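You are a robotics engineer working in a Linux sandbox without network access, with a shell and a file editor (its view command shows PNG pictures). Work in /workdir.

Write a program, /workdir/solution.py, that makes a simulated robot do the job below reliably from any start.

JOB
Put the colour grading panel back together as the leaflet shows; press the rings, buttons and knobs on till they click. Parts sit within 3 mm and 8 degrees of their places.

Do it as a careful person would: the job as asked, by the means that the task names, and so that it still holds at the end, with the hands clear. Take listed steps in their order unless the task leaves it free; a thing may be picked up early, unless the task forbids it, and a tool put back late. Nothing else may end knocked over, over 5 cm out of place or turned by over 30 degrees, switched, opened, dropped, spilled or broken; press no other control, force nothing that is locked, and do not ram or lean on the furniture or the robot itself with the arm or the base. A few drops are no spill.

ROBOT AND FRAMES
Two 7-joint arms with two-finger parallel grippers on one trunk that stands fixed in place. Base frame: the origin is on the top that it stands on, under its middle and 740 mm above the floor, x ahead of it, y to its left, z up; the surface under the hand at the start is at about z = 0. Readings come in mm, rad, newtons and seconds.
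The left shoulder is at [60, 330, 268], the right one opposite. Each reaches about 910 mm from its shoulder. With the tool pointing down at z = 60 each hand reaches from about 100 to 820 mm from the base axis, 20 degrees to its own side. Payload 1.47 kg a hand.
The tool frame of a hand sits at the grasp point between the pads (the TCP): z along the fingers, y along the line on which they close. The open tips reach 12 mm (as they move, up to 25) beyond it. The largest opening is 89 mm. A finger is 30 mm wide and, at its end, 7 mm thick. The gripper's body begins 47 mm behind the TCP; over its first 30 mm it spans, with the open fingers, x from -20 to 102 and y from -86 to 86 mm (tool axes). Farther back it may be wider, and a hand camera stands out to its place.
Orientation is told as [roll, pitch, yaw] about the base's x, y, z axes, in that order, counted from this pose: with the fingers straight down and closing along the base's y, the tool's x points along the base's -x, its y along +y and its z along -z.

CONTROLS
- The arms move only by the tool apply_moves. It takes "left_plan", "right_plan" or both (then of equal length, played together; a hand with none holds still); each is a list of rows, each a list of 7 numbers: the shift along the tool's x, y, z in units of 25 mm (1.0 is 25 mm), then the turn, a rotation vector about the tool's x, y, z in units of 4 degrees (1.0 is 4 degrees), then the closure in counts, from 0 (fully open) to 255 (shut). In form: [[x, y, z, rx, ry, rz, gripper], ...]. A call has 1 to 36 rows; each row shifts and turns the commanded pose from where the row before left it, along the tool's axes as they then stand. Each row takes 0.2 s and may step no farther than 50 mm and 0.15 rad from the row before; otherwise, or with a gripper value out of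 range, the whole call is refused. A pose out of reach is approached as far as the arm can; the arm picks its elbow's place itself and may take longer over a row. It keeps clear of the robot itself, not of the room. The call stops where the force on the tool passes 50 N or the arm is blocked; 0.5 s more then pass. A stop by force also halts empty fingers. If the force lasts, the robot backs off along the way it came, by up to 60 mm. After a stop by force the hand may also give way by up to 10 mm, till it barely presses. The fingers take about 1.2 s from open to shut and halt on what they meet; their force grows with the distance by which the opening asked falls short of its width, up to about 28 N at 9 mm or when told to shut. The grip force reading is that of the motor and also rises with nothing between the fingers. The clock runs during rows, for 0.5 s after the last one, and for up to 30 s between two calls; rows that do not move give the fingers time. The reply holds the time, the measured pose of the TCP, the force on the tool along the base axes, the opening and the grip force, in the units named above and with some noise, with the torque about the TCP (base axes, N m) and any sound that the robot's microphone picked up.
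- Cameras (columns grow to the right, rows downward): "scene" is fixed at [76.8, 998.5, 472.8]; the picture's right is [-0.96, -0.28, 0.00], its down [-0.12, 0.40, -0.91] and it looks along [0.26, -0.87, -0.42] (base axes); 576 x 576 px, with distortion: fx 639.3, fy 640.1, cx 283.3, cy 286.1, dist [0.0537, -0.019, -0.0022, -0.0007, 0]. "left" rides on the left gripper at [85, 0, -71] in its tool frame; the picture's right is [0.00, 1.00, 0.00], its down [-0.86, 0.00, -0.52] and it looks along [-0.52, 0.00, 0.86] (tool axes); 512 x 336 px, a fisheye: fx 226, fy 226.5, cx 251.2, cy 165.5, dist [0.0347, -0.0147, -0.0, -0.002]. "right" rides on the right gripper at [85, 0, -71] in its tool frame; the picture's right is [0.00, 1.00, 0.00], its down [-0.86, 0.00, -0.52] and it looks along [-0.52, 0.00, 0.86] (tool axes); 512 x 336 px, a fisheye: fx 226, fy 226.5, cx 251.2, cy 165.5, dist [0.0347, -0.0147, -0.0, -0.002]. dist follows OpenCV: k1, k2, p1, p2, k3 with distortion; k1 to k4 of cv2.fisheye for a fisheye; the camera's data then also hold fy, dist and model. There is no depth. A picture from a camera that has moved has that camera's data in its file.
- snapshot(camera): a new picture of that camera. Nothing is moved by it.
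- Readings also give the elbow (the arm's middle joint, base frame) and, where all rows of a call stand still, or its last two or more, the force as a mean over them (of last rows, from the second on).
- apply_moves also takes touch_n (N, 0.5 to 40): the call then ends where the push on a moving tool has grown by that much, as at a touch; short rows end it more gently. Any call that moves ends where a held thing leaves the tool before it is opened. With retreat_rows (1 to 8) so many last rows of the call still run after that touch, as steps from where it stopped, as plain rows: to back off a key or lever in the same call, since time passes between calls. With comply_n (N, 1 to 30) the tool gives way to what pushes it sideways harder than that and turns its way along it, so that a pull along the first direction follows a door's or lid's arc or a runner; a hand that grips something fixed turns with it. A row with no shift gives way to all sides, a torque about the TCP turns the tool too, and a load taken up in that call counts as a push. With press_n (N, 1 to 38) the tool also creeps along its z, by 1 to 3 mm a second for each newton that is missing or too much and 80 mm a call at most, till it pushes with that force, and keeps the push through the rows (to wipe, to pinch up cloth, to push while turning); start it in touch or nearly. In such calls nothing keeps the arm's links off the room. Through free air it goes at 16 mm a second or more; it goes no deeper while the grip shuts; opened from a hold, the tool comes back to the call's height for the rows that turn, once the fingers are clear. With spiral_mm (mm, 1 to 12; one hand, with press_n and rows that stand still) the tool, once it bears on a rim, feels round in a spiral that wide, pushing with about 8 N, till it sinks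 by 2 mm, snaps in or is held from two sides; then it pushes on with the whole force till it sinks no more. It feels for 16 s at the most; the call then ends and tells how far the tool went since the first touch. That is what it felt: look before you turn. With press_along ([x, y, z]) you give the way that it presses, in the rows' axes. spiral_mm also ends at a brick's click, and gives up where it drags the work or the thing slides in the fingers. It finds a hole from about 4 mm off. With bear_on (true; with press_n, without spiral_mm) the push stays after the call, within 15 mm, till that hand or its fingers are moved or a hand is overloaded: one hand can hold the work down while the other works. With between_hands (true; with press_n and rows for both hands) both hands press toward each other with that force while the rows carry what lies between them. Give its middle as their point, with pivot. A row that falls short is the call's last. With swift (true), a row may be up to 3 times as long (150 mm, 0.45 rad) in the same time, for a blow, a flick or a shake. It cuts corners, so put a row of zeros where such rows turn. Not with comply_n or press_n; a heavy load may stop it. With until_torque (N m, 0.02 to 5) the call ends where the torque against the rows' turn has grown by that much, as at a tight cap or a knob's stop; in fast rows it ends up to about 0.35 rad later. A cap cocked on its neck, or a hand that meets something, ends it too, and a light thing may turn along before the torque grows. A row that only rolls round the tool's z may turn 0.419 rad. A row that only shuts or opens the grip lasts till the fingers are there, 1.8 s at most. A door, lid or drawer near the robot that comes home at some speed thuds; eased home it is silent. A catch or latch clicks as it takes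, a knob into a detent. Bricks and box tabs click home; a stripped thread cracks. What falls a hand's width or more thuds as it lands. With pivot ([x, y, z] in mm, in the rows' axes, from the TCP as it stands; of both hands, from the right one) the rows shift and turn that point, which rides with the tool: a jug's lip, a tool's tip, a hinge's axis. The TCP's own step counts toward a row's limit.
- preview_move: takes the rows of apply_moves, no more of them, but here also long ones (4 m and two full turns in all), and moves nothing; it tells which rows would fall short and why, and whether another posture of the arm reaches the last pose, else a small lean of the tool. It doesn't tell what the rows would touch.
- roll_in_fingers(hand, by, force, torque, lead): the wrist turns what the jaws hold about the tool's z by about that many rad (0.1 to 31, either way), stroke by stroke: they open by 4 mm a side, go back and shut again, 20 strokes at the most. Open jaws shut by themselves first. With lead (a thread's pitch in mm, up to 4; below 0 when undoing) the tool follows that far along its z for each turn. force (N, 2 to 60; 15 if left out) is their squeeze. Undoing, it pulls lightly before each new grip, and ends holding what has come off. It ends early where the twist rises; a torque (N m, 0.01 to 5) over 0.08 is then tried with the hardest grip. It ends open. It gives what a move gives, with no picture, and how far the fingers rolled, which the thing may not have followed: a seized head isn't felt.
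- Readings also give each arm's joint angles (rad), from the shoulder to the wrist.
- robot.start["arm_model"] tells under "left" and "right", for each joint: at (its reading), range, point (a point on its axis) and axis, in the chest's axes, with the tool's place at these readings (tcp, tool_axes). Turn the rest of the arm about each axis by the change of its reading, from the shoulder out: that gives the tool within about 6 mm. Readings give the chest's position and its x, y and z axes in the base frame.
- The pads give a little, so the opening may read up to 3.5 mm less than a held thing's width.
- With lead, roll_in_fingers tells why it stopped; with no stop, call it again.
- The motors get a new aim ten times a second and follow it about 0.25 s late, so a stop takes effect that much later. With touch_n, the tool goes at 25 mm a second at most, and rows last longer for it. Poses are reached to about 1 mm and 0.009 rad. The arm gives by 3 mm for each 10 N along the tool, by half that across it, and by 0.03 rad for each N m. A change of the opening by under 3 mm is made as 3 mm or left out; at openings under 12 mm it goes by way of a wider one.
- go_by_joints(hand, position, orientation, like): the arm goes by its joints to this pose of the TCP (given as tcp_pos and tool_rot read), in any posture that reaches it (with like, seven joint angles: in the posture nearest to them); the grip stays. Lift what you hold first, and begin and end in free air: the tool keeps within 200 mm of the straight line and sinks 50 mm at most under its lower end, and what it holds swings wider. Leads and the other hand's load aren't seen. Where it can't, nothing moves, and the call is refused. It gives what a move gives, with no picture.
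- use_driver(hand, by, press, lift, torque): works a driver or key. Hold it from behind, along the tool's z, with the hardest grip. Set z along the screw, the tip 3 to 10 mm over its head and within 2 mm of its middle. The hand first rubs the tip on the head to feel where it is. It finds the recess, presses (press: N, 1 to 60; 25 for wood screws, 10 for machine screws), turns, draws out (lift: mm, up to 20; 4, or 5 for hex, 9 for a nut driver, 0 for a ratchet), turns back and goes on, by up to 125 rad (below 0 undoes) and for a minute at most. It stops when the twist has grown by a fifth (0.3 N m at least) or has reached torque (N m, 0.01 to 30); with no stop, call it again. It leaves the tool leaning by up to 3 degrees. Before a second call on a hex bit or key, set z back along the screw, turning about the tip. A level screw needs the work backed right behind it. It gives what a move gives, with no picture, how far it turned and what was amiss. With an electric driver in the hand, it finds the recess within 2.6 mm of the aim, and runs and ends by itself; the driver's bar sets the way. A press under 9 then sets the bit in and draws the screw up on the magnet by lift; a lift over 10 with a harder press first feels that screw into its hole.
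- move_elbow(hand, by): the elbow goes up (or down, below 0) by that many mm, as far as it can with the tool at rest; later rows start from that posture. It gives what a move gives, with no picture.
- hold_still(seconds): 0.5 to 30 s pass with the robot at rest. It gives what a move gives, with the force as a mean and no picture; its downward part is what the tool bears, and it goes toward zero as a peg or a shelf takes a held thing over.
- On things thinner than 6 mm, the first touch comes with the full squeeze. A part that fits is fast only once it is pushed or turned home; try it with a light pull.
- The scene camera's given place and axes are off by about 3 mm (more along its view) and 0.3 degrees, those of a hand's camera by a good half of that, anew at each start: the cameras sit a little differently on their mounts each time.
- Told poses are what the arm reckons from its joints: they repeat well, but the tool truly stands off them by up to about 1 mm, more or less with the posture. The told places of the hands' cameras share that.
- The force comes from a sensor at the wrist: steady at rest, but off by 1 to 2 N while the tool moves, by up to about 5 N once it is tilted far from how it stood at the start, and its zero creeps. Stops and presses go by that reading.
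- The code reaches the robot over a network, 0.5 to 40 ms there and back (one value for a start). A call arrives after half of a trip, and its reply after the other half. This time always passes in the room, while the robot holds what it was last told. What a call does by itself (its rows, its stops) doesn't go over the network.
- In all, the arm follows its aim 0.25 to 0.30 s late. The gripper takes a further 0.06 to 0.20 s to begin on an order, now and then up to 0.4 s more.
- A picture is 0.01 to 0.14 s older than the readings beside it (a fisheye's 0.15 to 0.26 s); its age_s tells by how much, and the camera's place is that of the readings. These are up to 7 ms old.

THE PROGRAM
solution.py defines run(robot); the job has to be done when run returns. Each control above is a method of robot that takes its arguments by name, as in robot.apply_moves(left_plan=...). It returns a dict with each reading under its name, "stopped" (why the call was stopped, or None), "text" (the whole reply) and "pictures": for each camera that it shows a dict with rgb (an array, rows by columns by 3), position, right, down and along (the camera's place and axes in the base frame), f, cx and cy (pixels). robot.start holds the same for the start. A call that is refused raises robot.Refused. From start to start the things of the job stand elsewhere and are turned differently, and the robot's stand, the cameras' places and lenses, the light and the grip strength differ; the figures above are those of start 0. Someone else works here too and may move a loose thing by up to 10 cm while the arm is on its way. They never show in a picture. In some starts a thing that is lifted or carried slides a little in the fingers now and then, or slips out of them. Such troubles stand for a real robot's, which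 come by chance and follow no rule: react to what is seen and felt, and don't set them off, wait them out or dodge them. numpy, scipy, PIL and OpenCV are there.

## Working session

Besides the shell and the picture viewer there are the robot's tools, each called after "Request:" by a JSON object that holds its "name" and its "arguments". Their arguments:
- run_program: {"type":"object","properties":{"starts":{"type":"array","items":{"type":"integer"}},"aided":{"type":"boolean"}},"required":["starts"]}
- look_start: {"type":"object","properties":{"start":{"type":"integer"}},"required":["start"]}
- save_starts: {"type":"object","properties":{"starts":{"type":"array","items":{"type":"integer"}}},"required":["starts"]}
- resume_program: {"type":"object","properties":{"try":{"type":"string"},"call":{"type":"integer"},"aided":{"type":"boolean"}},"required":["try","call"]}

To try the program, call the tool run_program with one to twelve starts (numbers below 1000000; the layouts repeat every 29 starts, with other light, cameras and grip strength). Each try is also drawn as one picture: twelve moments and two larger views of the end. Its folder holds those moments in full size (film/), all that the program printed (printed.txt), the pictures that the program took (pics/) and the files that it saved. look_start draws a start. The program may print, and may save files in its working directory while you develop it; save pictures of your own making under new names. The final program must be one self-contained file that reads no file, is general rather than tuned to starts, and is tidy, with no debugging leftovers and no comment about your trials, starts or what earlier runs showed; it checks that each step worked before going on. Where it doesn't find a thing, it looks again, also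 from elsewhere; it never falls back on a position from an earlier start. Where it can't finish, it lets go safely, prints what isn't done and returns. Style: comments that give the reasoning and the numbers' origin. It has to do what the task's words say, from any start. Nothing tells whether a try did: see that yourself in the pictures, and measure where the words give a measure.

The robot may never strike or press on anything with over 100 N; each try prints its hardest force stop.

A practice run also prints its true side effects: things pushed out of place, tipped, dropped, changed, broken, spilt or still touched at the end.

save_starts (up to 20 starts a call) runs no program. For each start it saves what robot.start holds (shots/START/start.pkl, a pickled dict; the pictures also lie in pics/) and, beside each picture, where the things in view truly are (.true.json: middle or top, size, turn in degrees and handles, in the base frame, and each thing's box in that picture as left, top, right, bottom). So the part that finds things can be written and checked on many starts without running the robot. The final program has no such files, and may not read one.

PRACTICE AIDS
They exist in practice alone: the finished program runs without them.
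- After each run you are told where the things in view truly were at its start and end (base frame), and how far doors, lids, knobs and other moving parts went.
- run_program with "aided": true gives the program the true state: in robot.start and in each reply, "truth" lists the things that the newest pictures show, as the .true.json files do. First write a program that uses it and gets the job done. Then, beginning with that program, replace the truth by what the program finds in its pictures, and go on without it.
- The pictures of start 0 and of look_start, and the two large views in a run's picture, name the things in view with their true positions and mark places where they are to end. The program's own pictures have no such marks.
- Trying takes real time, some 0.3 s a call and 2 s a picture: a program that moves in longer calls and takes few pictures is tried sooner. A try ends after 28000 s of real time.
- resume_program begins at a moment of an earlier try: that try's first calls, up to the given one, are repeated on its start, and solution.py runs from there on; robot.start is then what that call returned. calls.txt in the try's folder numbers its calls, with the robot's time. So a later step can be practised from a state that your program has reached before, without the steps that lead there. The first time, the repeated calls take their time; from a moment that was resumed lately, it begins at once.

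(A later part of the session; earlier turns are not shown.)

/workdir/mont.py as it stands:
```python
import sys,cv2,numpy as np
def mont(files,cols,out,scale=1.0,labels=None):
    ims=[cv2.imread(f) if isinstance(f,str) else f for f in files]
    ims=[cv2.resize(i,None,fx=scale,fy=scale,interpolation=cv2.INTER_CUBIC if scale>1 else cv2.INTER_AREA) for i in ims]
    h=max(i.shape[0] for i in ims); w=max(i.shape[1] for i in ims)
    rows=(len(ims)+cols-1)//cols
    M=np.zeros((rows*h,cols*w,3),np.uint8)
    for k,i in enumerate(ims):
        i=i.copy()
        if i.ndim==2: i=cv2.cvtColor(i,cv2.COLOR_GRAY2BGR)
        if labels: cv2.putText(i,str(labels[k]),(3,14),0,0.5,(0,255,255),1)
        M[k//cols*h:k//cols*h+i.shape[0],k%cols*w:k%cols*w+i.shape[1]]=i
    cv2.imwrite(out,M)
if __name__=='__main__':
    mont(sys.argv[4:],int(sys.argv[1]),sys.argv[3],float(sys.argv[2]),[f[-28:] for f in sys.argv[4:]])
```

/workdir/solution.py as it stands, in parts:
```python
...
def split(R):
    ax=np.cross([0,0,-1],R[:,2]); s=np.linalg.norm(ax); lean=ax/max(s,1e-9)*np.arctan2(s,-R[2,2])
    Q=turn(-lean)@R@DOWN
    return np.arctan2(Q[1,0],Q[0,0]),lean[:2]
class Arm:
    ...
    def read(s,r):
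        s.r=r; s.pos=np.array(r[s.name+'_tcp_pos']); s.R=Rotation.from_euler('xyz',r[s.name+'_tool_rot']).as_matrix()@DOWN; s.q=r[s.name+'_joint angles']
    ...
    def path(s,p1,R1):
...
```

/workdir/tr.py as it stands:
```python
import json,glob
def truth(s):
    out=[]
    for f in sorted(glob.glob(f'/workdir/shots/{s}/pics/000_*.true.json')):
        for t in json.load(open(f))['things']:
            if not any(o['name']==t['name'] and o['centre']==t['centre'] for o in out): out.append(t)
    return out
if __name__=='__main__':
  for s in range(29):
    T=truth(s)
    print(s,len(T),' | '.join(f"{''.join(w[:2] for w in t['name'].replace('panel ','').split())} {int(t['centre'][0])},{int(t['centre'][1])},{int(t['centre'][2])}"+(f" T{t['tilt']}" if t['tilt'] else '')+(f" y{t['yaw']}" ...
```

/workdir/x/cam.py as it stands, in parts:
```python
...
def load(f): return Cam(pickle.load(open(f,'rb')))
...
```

```bash
cd /workdir
cat > src/a_head.py <<'E'
"""Puts the colour grading panel together: balls, rings, buttons, knobs, in the leaflet's order.

Lengths are in mm, angles in rad, forces in N; places are in the base frame unless said otherwise.
"""
import itertools
from dataclasses import dataclass, field

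import cv2
import numpy as np
from numpy.lib.stride_tricks import sliding_window_view
from scipy.optimize import least_squares
from scipy.spatial.transform import Rotation

# ---------------------------------------------------------------- the things of the job
# Sizes were measured on the things themselves, by touch and by triangulation.
MAT_TOP = 10.3
MAT_HALF = np.array([170.0, 420.0])
PANEL_TOP = MAT_TOP + 34.0
PANEL_HALF = np.array([175.0, 100.0])

# Half width, half height of each kind of part.
SIZE = {"ball": (22.0, 22.0), "ring": (29.0, 6.5), "button": (9.5, 6.0), "knob": (10.0, 8.5)}
RING_BORE = 19.3

# The leaflet's steps 2 to 5: kind, colour and place (u, v) in the panel's frame. u runs the way
# the labels read, v from the wells toward the knobs, both from the panel's middle.
STEPS = (
    [("ball", c, (114.0 * i, -46.0)) for i, c in enumerate(["teal", "white", "orange"], -1)],
    [("ring", "silver", (114.0 * i, -46.0)) for i in (-1, 0, 1)],
    [("button", c, (56.0 * i, 22.0)) for i, c in enumerate(["white", "yellow", "red", "green", "white"], -2)],
    [("knob", c, (56.0 * i - 140, 72.0))
     for i, c in enumerate(["silver", "silver", "red", "green", "blue", "silver"])],
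)

# The printed labels are flat and sharp, so they are the panel's landmarks:
# middle of the ink (u, v), half length, half height.
LABELS = np.array([
    [-139.9, 53.2, 20.0, 2.6], [-84.3, 53.2, 20.0, 2.6], [-28.4, 53.2, 7.7, 2.6],
    [27.9, 53.2, 13.0, 2.6], [83.4, 53.0, 9.8, 2.6], [139.7, 53.4, 8.3, 2.6],
    [-111.7, 5.2, 10.5, 2.6], [-56.6, 5.2, 11.0, 2.6], [-0.9, 5.2, 10.0, 2.6],
    [55.7, 5.2, 10.5, 2.6], [111.6, 5.3, 10.5, 2.6],
    [-113.9, -84.6, 27.0, 3.7], [-0.4, -84.6, 27.0, 3.7], [114.3, -84.6, 32.0, 3.7]])

UP = np.array([0.0, 0.0, 1.0])
DOWN = np.diag([-1.0, 1.0, -1.0])      # the tool's axes at roll = pitch = yaw = 0


# ---------------------------------------------------------------- geometry
def norm(v):
    return np.linalg.norm(v, axis=-1)


def unit(v):
    return v / np.maximum(norm(v), 1e-9)[..., None]


def wrap(angle):
    return (angle + np.pi) % (2 * np.pi) - np.pi


def heading(v):
    return np.arctan2(v[1], v[0])


def level(angle):
    """The horizontal unit vector of this heading."""
    return np.array([np.cos(angle), np.sin(angle), 0.0])


def turn(rotvec):
    return cv2.Rodrigues(np.asarray(rotvec, float))[0]


def rotvec(axes):
    return Rotation.from_matrix(axes).as_rotvec()


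def swing(a, b):
    """The rotation vector of the shortest turn that takes the unit vector a to b."""
    axis = np.cross(a, b)
    return unit(axis) * np.arctan2(norm(axis), a @ b)


def at_height(xy, z):
    xy = np.asarray(xy, float)[..., :2]
    return np.concatenate([xy, np.broadcast_to(z, xy.shape[:-1])[..., None]], -1)


def corners(low, high):
    return np.array(list(itertools.product(*zip(low, high))), float)


@dataclass
class Plate:
    """A level rectangle: the mat or the panel."""
    middle: np.ndarray
    yaw: float
    half: np.ndarray
    top: float

    def axes(self):
        return turn(UP * self.yaw)

    def place(self, uv, above=0.0):
        return at_height(self.middle + np.asarray(uv) @ self.axes()[:2, :2].T, self.top + above)

    def local(self, points):
        return (points[..., :2] - self.middle) @ self.axes()[:2, :2]

    def outside(self, points):
        """How far outside the outline these points lie (below 0: inside)."""
        beyond = np.abs(self.local(points)) - self.half
        return norm(np.maximum(beyond, 0)) + np.minimum(beyond.max(-1), 0)


@dataclass(eq=False)
class Part:
    """A loose part. The third column of its axes points out of its top."""
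    kind: str
    colour: str
    middle: np.ndarray
    axes: np.ndarray
    score: float = 0.0        # how well its edges fit the pictures
    doubt: float = 0.0        # above 0 where a quite different pose fits nearly as well
    views: list = field(default_factory=list)

    def tilt(self):
        return np.arccos(np.clip(self.axes[2, 2], -1, 1))

    def moved(self, middle, axes):
        return Part(self.kind, self.colour, middle, axes)


def reach_along(kind, axes, direction):
    """How far a part with these axes reaches from its middle in this direction."""
    wide, high = SIZE[kind]
    d = np.abs(direction @ axes)
    if kind == "ball":
        return wide
    return high * d[2] + wide * (d[0] + d[1] if kind == "button" else np.hypot(d[0], d[1]))


def hull_points(part):
    wide, high = SIZE[part.kind]
    if part.kind == "button":
        points = corners([-wide, -wide, -high], [wide, wide, high])
    else:
        rim = np.array([level(a) for a in np.arange(16) * np.pi / 8]) * wide
        rows = [(np.cos(a), np.sin(a)) for a in np.linspace(-1.3, 1.3, 5)] if part.kind == "ball" else [(1, -1), (1, 1)]
        points = np.vstack([rim * r + UP * high * z for r, z in rows])
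    return part.middle + points @ part.axes.T


# ---------------------------------------------------------------- the gripper's shape
def tip_reach(opening):
    """How far the finger tips reach beyond the TCP: they swing on 55 mm links (12 to 25 mm)."""
    return np.sqrt(55.0 ** 2 - (opening / 2 - 9) ** 2) - 29.8


def finger_boxes(opening):
    """Boxes (low, high) in tool axes round the pad, its backing and the links of both fingers."""
    tip, y = tip_reach(opening), opening / 2
    one = [([-15, y, tip - 42], [15, y + 7, tip]),
           ([-9, y + 7, tip - 42], [9, y + 13, tip - 6]),
           ([-13, y - 2, tip - 56], [13, y + 22, tip - 38]),
           ([-13, min(y, 20), -95], [13, y + 42, tip - 52])]
    return one + [([a[0], -b[1], a[2]], [b[0], -a[1], b[2]]) for a, b in one]


E
cat > src/b_view.py <<'E'
# ---------------------------------------------------------------- pictures
class View:
    """One picture of a hand's fisheye camera, with the tool's pose at that moment."""

    def __init__(self, picture, tcp, tool, opening, mount):
        self.rgb = np.asarray(picture["rgb"]).astype(np.float32)
        self.tcp, self.tool, self.opening = tcp, tool, opening
        self.mount = mount     # the hand's correction to the told camera place (tool axes), shared
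        self.told = np.array(picture["position"], float)
        u, _, vt = np.linalg.svd(np.array([picture["right"], picture["down"], picture["along"]], float))
        self.axes = u @ vt
        self.focal = np.array([picture["f"], picture.get("fy", picture["f"])], float)
        self.centre = np.array([picture["cx"], picture["cy"]], float)
        self.dist = np.asarray(picture.get("dist", np.zeros(4)), float)[:4]
        self.clear = self._clear_pixels()

    @property
    def eye(self):
        return self.told + self.tool @ self.mount

    def project(self, points, eye=None):
        q = (points - (self.eye if eye is None else eye)) @ self.axes.T
        radius = np.hypot(q[..., 0], q[..., 1]) + 1e-9
        angle = np.minimum(np.arctan2(radius, q[..., 2]), 1.5)
        bent = angle * np.polyval(np.r_[self.dist[::-1], 1], angle ** 2)
        return q[..., :2] * (bent / radius)[..., None] * self.focal + self.centre

    def paint_out(self, mask, points):
        """Blanks the outline of these points in a mask of the picture's size."""
        cv2.fillConvexPoly(mask, cv2.convexHull(np.rint(self.project(points)).astype(np.int32)), 0)

    def _clear_pixels(self):
        """1 where the picture shows the room, not the lens's rim or the gripper."""
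        rows, columns = np.indices(self.rgb.shape[:2])
        mask = (np.hypot(columns - self.centre[0], rows - self.centre[1]) < 1.08 * self.focal[0]).astype(np.uint8)
        for low, high in finger_boxes(self.opening) + [([-20, -55, -65], [21, 55, -46])]:
            self.paint_out(mask, self.tcp + corners(low, high) @ self.tool.T)
        mask[[0, -1]] = 0
        return mask

    def sample(self, points, mask=None):
        """The colours seen at a grid of points, and which of them are in clear sight."""
        px = self.project(points).astype(np.float32)
        seen = cv2.remap(self.clear if mask is None else mask, px[..., 0], px[..., 1], cv2.INTER_NEAREST)
        colours = cv2.remap(self.rgb, px[..., 0], px[..., 1], cv2.INTER_CUBIC, borderMode=cv2.BORDER_REPLICATE)
        return np.clip(colours, 0, 255), seen > 0

    def steepness(self, points):
        """The cosine of the angle between the line of sight and the vertical."""
        return unit(self.eye - points)[..., 2]

    def sharpness(self, points):
        """Pixels per mm on a level surface at these points."""
        return self.focal[0] * self.steepness(points) / norm(self.eye - points)


def grid(origin, first, second, rows, columns):
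    return origin + np.arange(rows)[:, None, None] * first + np.arange(columns)[None, :, None] * second


class Chart:
    """The table within the arms' reach, as seen from above: rows run along x, columns along y."""
    LOW = np.array([-60.0, -780.0])
    HIGH = np.array([720.0, 780.0])

    def __init__(self, step, z):
        self.step = step
        rows, columns = ((self.HIGH - self.LOW) / step).astype(int)
        self.points = grid(at_height(self.LOW, z), level(0) * step, level(np.pi / 2) * step, rows, columns)

    def mosaic(self, views):
        """Each spot from the view that shows it best."""
        image = np.zeros(self.points.shape, np.float32)
        best = np.zeros(self.points.shape[:2])
        for view in views:
            colours, seen = view.sample(self.points)
            quality = view.sharpness(self.points) * seen
            better = quality > np.maximum(best, 0.15)
            image[better], best[better] = colours[better], quality[better]
        return image, best > 0


def hue_and_saturation(rgb):
    hsv = cv2.cvtColor(np.asarray(rgb, np.float32).reshape(-1, 1, 3), cv2.COLOR_RGB2HSV).reshape(np.shape(rgb))
    return hsv[..., 0], hsv[..., 1]


def warmth(rgb):
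    """Log of red over blue: about 0.5 on the brown mat and its rim, about 0 on anything grey."""
    return np.log((rgb[..., 0] + 8) / (rgb[..., 2] + 8))


# ---------------------------------------------------------------- the mat
def find_mat(views):
    """The mat's place, or None. It tells how high a part lies and where a finger has room."""
    chart = Chart(3.0, MAT_TOP)
    image, seen = chart.mosaic(views)
    hue, saturation = hue_and_saturation(cv2.blur(image, (3, 3)))
    brown = seen & (hue > 5) & (hue < 48) & (saturation > 0.24) & (saturation < 0.68) & (image[..., 0] > 60)
    brown = cv2.morphologyEx(brown.astype(np.uint8), cv2.MORPH_OPEN, np.ones((5, 5), np.uint8))
    count, labels, stats, _ = cv2.connectedComponentsWithStats(brown)
    big = [i for i in range(1, count) if stats[i, cv2.CC_STAT_AREA] * chart.step ** 2 > 15000]
    if not big:
        return None
    middle, size, degrees = cv2.minAreaRect(chart.points[np.isin(labels, big)][:, :2].astype(np.float32))
    yaw = np.radians(degrees) + (np.pi / 2 if size[0] > size[1] else 0)
    mat = Plate(np.array(middle), wrap(2 * yaw) / 2, MAT_HALF.copy(), MAT_TOP)
    for span in (30, 10):
        mat = fit_mat_edges(mat, views, span)
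    return mat


def fit_mat_edges(mat, views, span):
    """Fits the outline to where brown turns grey. Only views from over the mat count for an
    edge: from outside, its side would be taken for its top."""
    offsets = np.arange(-span, span + 0.1, 0.5)
    found = []
    for axis, sign in itertools.product((0, 1), (-1, 1)):
        outward, along = np.eye(2)[axis] * sign, np.eye(2)[1 - axis]
        stations = np.arange(20 - mat.half[1 - axis], mat.half[1 - axis] - 19, 15)
        points = mat.place(stations[:, None, None] * along + (mat.half[axis] + offsets)[:, None] * outward)
        for view in views:
            if mat.local(view.eye) @ outward > mat.half[axis] + 5:
                continue
            colours, seen = view.sample(points)
            profile = cv2.GaussianBlur(warmth(colours), (9, 1), 2)
            fall = profile[:, :-4] - profile[:, 4:]
            for i, j in enumerate(fall.argmax(1)):
                if seen[i].all() and fall[i, j] > 0.08 and view.sharpness(points[i, j]) > 0.4:
                    found.append((*points[i, j + 2, :2], *outward))
    if len(found) < 10:
        return mat
    found = np.array(found)

    def gaps(x):
        local = Plate(x[:2], x[2], mat.half, mat.top).local(found[:, :2])
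        return np.r_[(local * found[:, 2:]).sum(1) - np.abs(found[:, 2:]) @ mat.half, (x[:2] - mat.middle) / 50]

    x = least_squares(gaps, np.r_[mat.middle, mat.yaw], loss="soft_l1", f_scale=0.7, x_scale=[1, 1, 0.003]).x
    return Plate(x[:2], x[2], mat.half, mat.top)


# ---------------------------------------------------------------- the panel
def rough_panels(views):
    """Likely places of the panel, the best first: a dark rectangle with a pattern of white ink."""
    chart = Chart(3.0, PANEL_TOP)
    image, seen = chart.mosaic(views)
    grey = image.mean(-1)
    dark = seen & (warmth(image) < 0.15) & (hue_and_saturation(image)[1] < 0.4) & (grey < 150)
    body = cv2.morphologyEx(dark.astype(np.uint8), cv2.MORPH_CLOSE, np.ones((5, 5), np.uint8))
    smooth = cv2.medianBlur(grey.astype(np.uint8), 9).astype(np.float32)
    ink = np.clip((grey - smooth) / (smooth + 10) * 2, 0, 1) * body
    ink = cv2.GaussianBlur(ink.astype(np.float32), (0, 0), 1.0)
    body = body.astype(np.float32)
    reach = 72
    cells = (np.moveaxis(np.indices((2 * reach + 1,) * 2), 0, -1) - reach) * chart.step
    found = []
    for yaw in np.radians(np.arange(0, 360, 3)):
        model = Plate(np.zeros(2), yaw, PANEL_HALF, PANEL_TOP)
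        outside, uv = model.outside(cells), model.local(cells)
        inside, border = outside < -4, (outside > 6) & (outside < 20)
        printed = np.zeros(inside.shape, bool)
        for u, v, long, high in LABELS:
            printed |= (np.abs(uv[..., 0] - u) < long) & (np.abs(uv[..., 1] - v) < high + 1)
        shape = inside / inside.sum() - 0.5 * border / border.sum()
        pattern = printed / printed.sum() - inside / inside.sum()
        score = (cv2.filter2D(body, -1, shape.astype(np.float32), borderType=cv2.BORDER_CONSTANT)
                 + 3 * cv2.filter2D(ink, -1, pattern.astype(np.float32), borderType=cv2.BORDER_CONSTANT))
        best = np.unravel_index(score.argmax(), score.shape)
        found.append((score[best], Plate(chart.points[best][:2], yaw, PANEL_HALF, PANEL_TOP)))
    return [panel for _, panel in sorted(found, key=lambda f: -f[0])[:6]]


def read_labels(view, panel, slack, cover=()):
    """The labels seen within slack of where they should be: rows of (index, column, row).
    cover holds the parts that may stand in the way."""
    mask = view.clear.copy()
    for part in cover:
        view.paint_out(mask, hull_points(part))
    step, axes, found = 0.4, panel.axes(), []
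    for index, (u, v, long, high) in enumerate(LABELS):
        middle = panel.place((u, v))
        if view.steepness(middle) < 0.62 or view.sharpness(middle) < 0.55:
            continue
        box = np.rint(np.array([high + 2.2, long + 2.5]) / step).astype(int)
        half = box + int(slack / step)
        points = grid(middle - step * (half[0] * axes[:, 1] + half[1] * axes[:, 0]),
                      step * axes[:, 1], step * axes[:, 0], *(2 * half + 1))
        colours, seen = view.sample(points, mask)
        if seen.mean() < 0.7:
            continue
        grey = colours.mean(-1)
        ground = np.percentile(grey[seen], 30)
        ink = np.clip(grey / (ground + 1) - 1, 0, 3) * seen
        band = cv2.blur(ink, (int(2 * long / step) | 1, int(2 * high / step) | 1), borderType=cv2.BORDER_CONSTANT)
        inner = band[box[0]:-box[0], box[1]:-box[1]]
        row, column = np.unravel_index(inner.argmax(), inner.shape)
        window = np.s_[row:row + 2 * box[0] + 1, column:column + 2 * box[1] + 1]
        if inner.max() < 0.25 or not seen[window].all():
            continue
        weight = np.clip(ink[window] / np.percentile(ink[window], 98) - 0.2, 0, 1)
        weight /= weight.sum()
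        spot = np.tensordot(weight, points[window], 2)
        spread = np.sqrt(np.tensordot(weight, ((points[window] - spot) @ axes[:, :2]) ** 2, 2))
        # Ink spread evenly over a length 2a has a standard deviation of 0.58 a.
        if abs(spread[0] / (0.58 * long) - 1) < 0.14 and spread[1] < 0.58 * high + 0.8:
            found.append((index, *view.project(spot)))
    return np.array(found).reshape(-1, 3)


def fit_panel(panel, sightings, mount=None):
    """Fits the panel's place to labels read in several views: (view, rows of read_labels).
    With mount, the correction of those views' camera place is fitted too, in place.
    Returns the panel and how many labels agree with it."""
    start = np.r_[panel.middle, panel.yaw, np.zeros(3)]

    def misses(x):
        model = Plate(x[:2], x[2], PANEL_HALF, PANEL_TOP)
        out = []
        for view, rows in sightings:
            places = model.place(LABELS[rows[:, 0].astype(int), :2])
            miss = view.project(places, view.eye + view.tool @ x[3:]) - rows[:, 1:]
            out.append((miss * view.steepness(places)[:, None] ** 2).ravel())
        # Loose ties keep what the labels leave open; a tool stands off its reading by about 1 mm.
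        ties = [0.01, 0.01, 3] + ([0.1] * 3 if mount is not None else [5, 5, 0.4])
        return np.concatenate(out + [(x - start) * ties])

    fit = least_squares(misses, start, loss="soft_l1", f_scale=0.4, x_scale=[1, 1, 0.005, 1, 1, 1])
    if mount is not None:
        mount += fit.x[3:]
    agreed = int((norm(fit.fun[:-6].reshape(-1, 2)) < 1.5).sum())
    return Plate(fit.x[:2], fit.x[2], PANEL_HALF, PANEL_TOP), agreed


def settle_panel(panel, views, slacks, cover=(), mount=None):
    agreed = 0
    for slack in slacks:
        sightings = [(view, read_labels(view, panel, slack, cover)) for view in views]
        if sum(len(rows) for _, rows in sightings) < 2:
            return panel, 0
        panel, agreed = fit_panel(panel, sightings, mount)
    return panel, agreed


def find_panel(views, cover=()):
    """The panel's place, or None."""
    fits = [settle_panel(panel, views, (6, 3), cover) for panel in rough_panels(views)]
    panel, agreed = max(fits, key=lambda fit: fit[1])
    return panel if agreed >= 6 else None


E
cat > x/data.py <<'E'
import sys,glob,pickle,os,time
sys.path.insert(0,'/workdir'); 
from mont import mont
from tr import truth
for f in sorted(glob.glob('/workdir/src/[a-f]_*.py')): exec(compile(open(f).read(),f,'exec'))
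SETS={int(f.split('start')[1].split('/')[0]):f for f in glob.glob('/workdir/runs/00[78]_start*/log.pkl')}
def loadset(s):
    log=pickle.load(open(SETS[s],'rb')); mounts={'left':np.zeros(3),'right':np.zeros(3)}; V=[]
    for d in log:
        v=View(d,d['tcp'],d['R'],d['width'],mounts[d['hand']]); v.tag=d['tag']; v.hand=d['hand']; V.append(v)
    return V,mounts
E
cat > x/t1.py <<'E'
exec(open('/workdir/x/data.py').read())
out={}; allr=[]
for s in sorted(SETS):
    V,m=loadset(s); sv=[v for v in V if v.tag=='survey']; t0=time.time()
    pan=find_panel(sv); t1=time.time()
    T=[t for t in truth(s) if 'grading' in t['name']][0]
    if pan is None: print(s,'NO PANEL'); continue
    txt=''
    for h in m:
        pv=[v for v in V if v.hand==h and v.tag in('panel',)]
        p,n=settle_panel(pan,pv,(4,2),mount=m[h]); txt+=f' | {n} {(p.middle-T["centre"][:2]).round(1)} {np.degrees(wrap(p.yaw-np.radians(T["yaw"]))):.1f} m{m[h].round(1)}'
        for v in pv:
            for r in read_labels(v,p,2):
                pl=p.place(LABELS[int(r[0]),:2]); J=np.array([v.project(pl+p.axes()[:,k])-v.project(pl) for k in (0,1)]).T
                allr.append((r[0],*np.linalg.solve(J,r[1:]-v.project(pl))))
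    t2=time.time(); mat=find_mat(sv)
    print(s,(pan.middle-T['centre'][:2]).round(1),txt,'mat',mat.middle.round(1),round(np.degrees(mat.yaw),2),'%.1f %.1f'%(t1-t0,time.time()-t2))
    out[s]=(mat,p,m)
pickle.dump(out,open('x/stage1.pkl','wb'))
allr=np.array(allr)
for i in range(14): a=allr[allr[:,0]==i,1:]; print(i,len(a),np.median(a,0).round(2),a.std(0).round(2))
E
python3 x/t1.py
```

```text
0 [-0.4  0.5]  | 20 [0. 0.] -0.0 m[ 0.6 -0.   0.9] | 22 [-1.1  0.3] -0.0 m[-4.1  0.4  4.8] mat [360.9 199.4] -0.03 2.9 0.3
2 [2.1 1.5]  | 22 [-0.7 -0.1] -0.1 m[ 2.4  1.  -3.6] | 22 [-0.1 -0.1] -0.4 m[-1.5  0.6  0.2] mat [359.5 250.7] 0.45 2.2 0.2
3 [4.9 1.4]  | 21 [-0.1  1.1] -0.2 m[ 1.2 -0.  -2.3] | 19 [1.1 0.1] -0.4 m[-4.8  0.7  2.5] mat [361.6 100.5] 0.07 2.1 0.2
4 [0.2 1.5]  | 21 [-0.8  0.1] -0.6 m[-0.5  1.3  1.6] | 24 [0.  0.4] -0.7 m[-1.4  0.3  0.5] mat [360.1 227. ] 0.11 2.2 0.2
5 [-0.1  1.2]  | 23 [-0.   0.1] 0.3 m[-3.3 -1.6 -0.1] | 18 [-0.1  1. ] 0.5 m[0.4 0.2 2.6] mat [361.1   0.9] 0.07 2.7 0.3
6 [-0.3  0.2]  | 21 [-0.2 -0.1] -0.2 m[ 2.   0.1 -1.2] | 23 [-0.1  0.8] -0.2 m[-2.3 -0.3  2.3] mat [ 361.5 -146.8] 0.03 2.8 0.3
7 [ 0.1 -1.8]  | 22 [-0.3 -0.5] -0.2 m[-3.8 -1.1  3.1] | 22 [-0.1  0.1] -0.3 m[ 0.3 -1.6 -1.3] mat [360.6  49.7] 0.09 2.6 0.3
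8 [-1.4  1.9]  | 21 [0.8 0.3] -0.1 m[ 0.7  1.8 -3.9] | 23 [ 0.4 -0.2] -0.1 m[1.6 0.2 2.1] mat [361.7 100.2] -0.07 2.8 0.3
9 [-0.4  0.5]  | 20 [-0.5 -1.1] -0.9 m[0.4 1.4 1.9] | 23 [-0.3 -0.2] -0.7 m[-1.4 -0.2  1. ] mat [308.  148.7] -0.88 3.0 0.3
11 [-0.6  2. ]  | 23 [-1.3 -0.1] -0.5 m[ 0.3  1.  -2. ] | 20 [0.3 0.8] -0.7 m[ 0.4  0.7 -1.3] mat [360.6 100.7] 0.2 2.9 0.3
15 [-0.4  0.3]  | 18 [-0.8  0.4] -0.2 m[-0.2 -0.6  0.3] | 23 [0.2 1.6] 0.5 m[ 0.1 -0.   1.4] mat [361.7 201.4] 0.18 2.9 0.3
17 [-2.1  1.1]  | 21 [-0.2 -0.5] 0.0 m[ 2.6  1.6 -4.3] | 24 [-0.6 -0.3] -0.1 m[ 0.4 -0.4 -1.1] mat [360.7 100. ] -0.08 2.8 0.3
18 [-0.7 -0.3]  | 22 [-0.5  0.3] 0.2 m[-0.7 -0.2  0.8] | 24 [-0.3 -0.2] 0.1 m[ 1.1 -1.7  0.3] mat [361.1 100. ] 0.01 2.8 0.3
19 [ 1.  -0.3]  | 20 [0.8 0.8] 0.3 m[-0.5  0.8 -1.7] | 21 [0.1 0.2] -0.5 m[-1.1 -0.4 -0.9] mat [362.4 -99.6] 0.21 2.9 0.3
23 [0.4 1.9]  | 22 [0.3 0.2] 0.1 m[ 1.8 -1.4 -1.7] | 22 [0.  0.2] -0.2 m[-0.6  1.6  0.4] mat [ 3.615e+02 -1.000e-01] -0.04 2.9 0.2
26 [1.1 1.8]  | 22 [0.3 0. ] -0.1 m[-0.4 -1.6 -1.6] | 22 [0.3 0.8] -0.1 m[-1.7  1.1 -0.2] mat [3.614e+02 1.000e-01] -0.03 2.8 0.3
0 32 [ 0.03 -0.23] [0.64 0.29]
1 47 [-0.02 -0.01] [0.46 0.18]
2 64 [ 0.04 -0.01] [0.21 0.1 ]
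3 64 [ 0.01 -0.01] [0.33 0.1 ]
4 51 [0.02 0.04] [0.26 0.18]
5 35 [0.14 0.09] [0.44 0.25]
6 45 [-0.24 -0.11] [0.38 0.2 ]
7 64 [ 0.05 -0.01] [0.23 0.11]
8 64 [-0.01 -0.08] [0.26 0.05]
9 64 [0.08 0.05] [0.26 0.1 ]
10 44 [-0.18  0.02] [0.3  0.19]
11 28 [-0.75  0.07] [0.61 0.29]
12 54 [-0.4   0.12] [0.95 0.19]
13 38 [-0.25  0.06] [0.99 0.42]
```

```bash
cd /workdir && ls -la . src x
```

```text
.:
total 56
drwxr-xr-x  9 agent agent 4096 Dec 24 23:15 .
drwxr-xr-x 22 root  root  4096 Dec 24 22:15 ..
-rw-r--r--  1 agent agent  815 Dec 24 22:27 mont.py
drwxr-xr-x  2 agent agent 4096 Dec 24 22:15 pics
drwxr-xr-x 23 agent agent 4096 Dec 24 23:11 runs
drwxr-xr-x 31 agent agent 4096 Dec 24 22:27 shots
-rw-r--r--  1 agent agent 4587 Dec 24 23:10 solution.py
drwxr-xr-x  2 agent agent 4096 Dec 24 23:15 src
drwxr-xr-x  3 agent agent 4096 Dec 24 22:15 start0
-rw-r--r--  1 agent agent  655 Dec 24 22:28 tr.py
drwxr-xr-x  2 agent agent 4096 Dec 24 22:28 v
drwxr-xr-x  2 agent agent 4096 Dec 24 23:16 x

src:
total 32
drwxr-xr-x 2 agent agent  4096 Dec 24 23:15 .
drwxr-xr-x 9 agent agent  4096 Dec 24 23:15 ..
-rw-r--r-- 1 agent agent  5931 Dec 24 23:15 a_head.py
-rw-r--r-- 1 agent agent 12589 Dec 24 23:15 b_view.py

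x:
total 68
drwxr-xr-x 2 agent agent 4096 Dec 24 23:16 .
drwxr-xr-x 9 agent agent 4096 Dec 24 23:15 ..
-rw-r--r-- 1 agent agent 2663 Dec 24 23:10 arm0.py
-rw-r--r-- 1 agent agent 2359 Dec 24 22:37 ba.py
-rw-r--r-- 1 agent agent 2644 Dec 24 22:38 base.py
-rw-r--r-- 1 agent agent 2186 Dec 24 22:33 cam.py
-rw-r--r-- 1 agent agent 4585 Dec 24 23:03 col.py
-rw-r--r-- 1 agent agent  565 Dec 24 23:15 data.py
-rw-r--r-- 1 agent agent 1173 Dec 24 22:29 e1.py
-rw-r--r-- 1 agent agent 1258 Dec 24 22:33 e2.py
-rw-r--r-- 1 agent agent 2438 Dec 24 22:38 e3.py
-rw-r--r-- 1 agent agent 1988 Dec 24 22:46 e4.py
-rw-r--r-- 1 agent agent 1619 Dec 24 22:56 geo.py
-rw-r--r-- 1 agent agent 5859 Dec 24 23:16 stage1.pkl
-rw-r--r-- 1 agent agent 1189 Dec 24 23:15 t1.py
```

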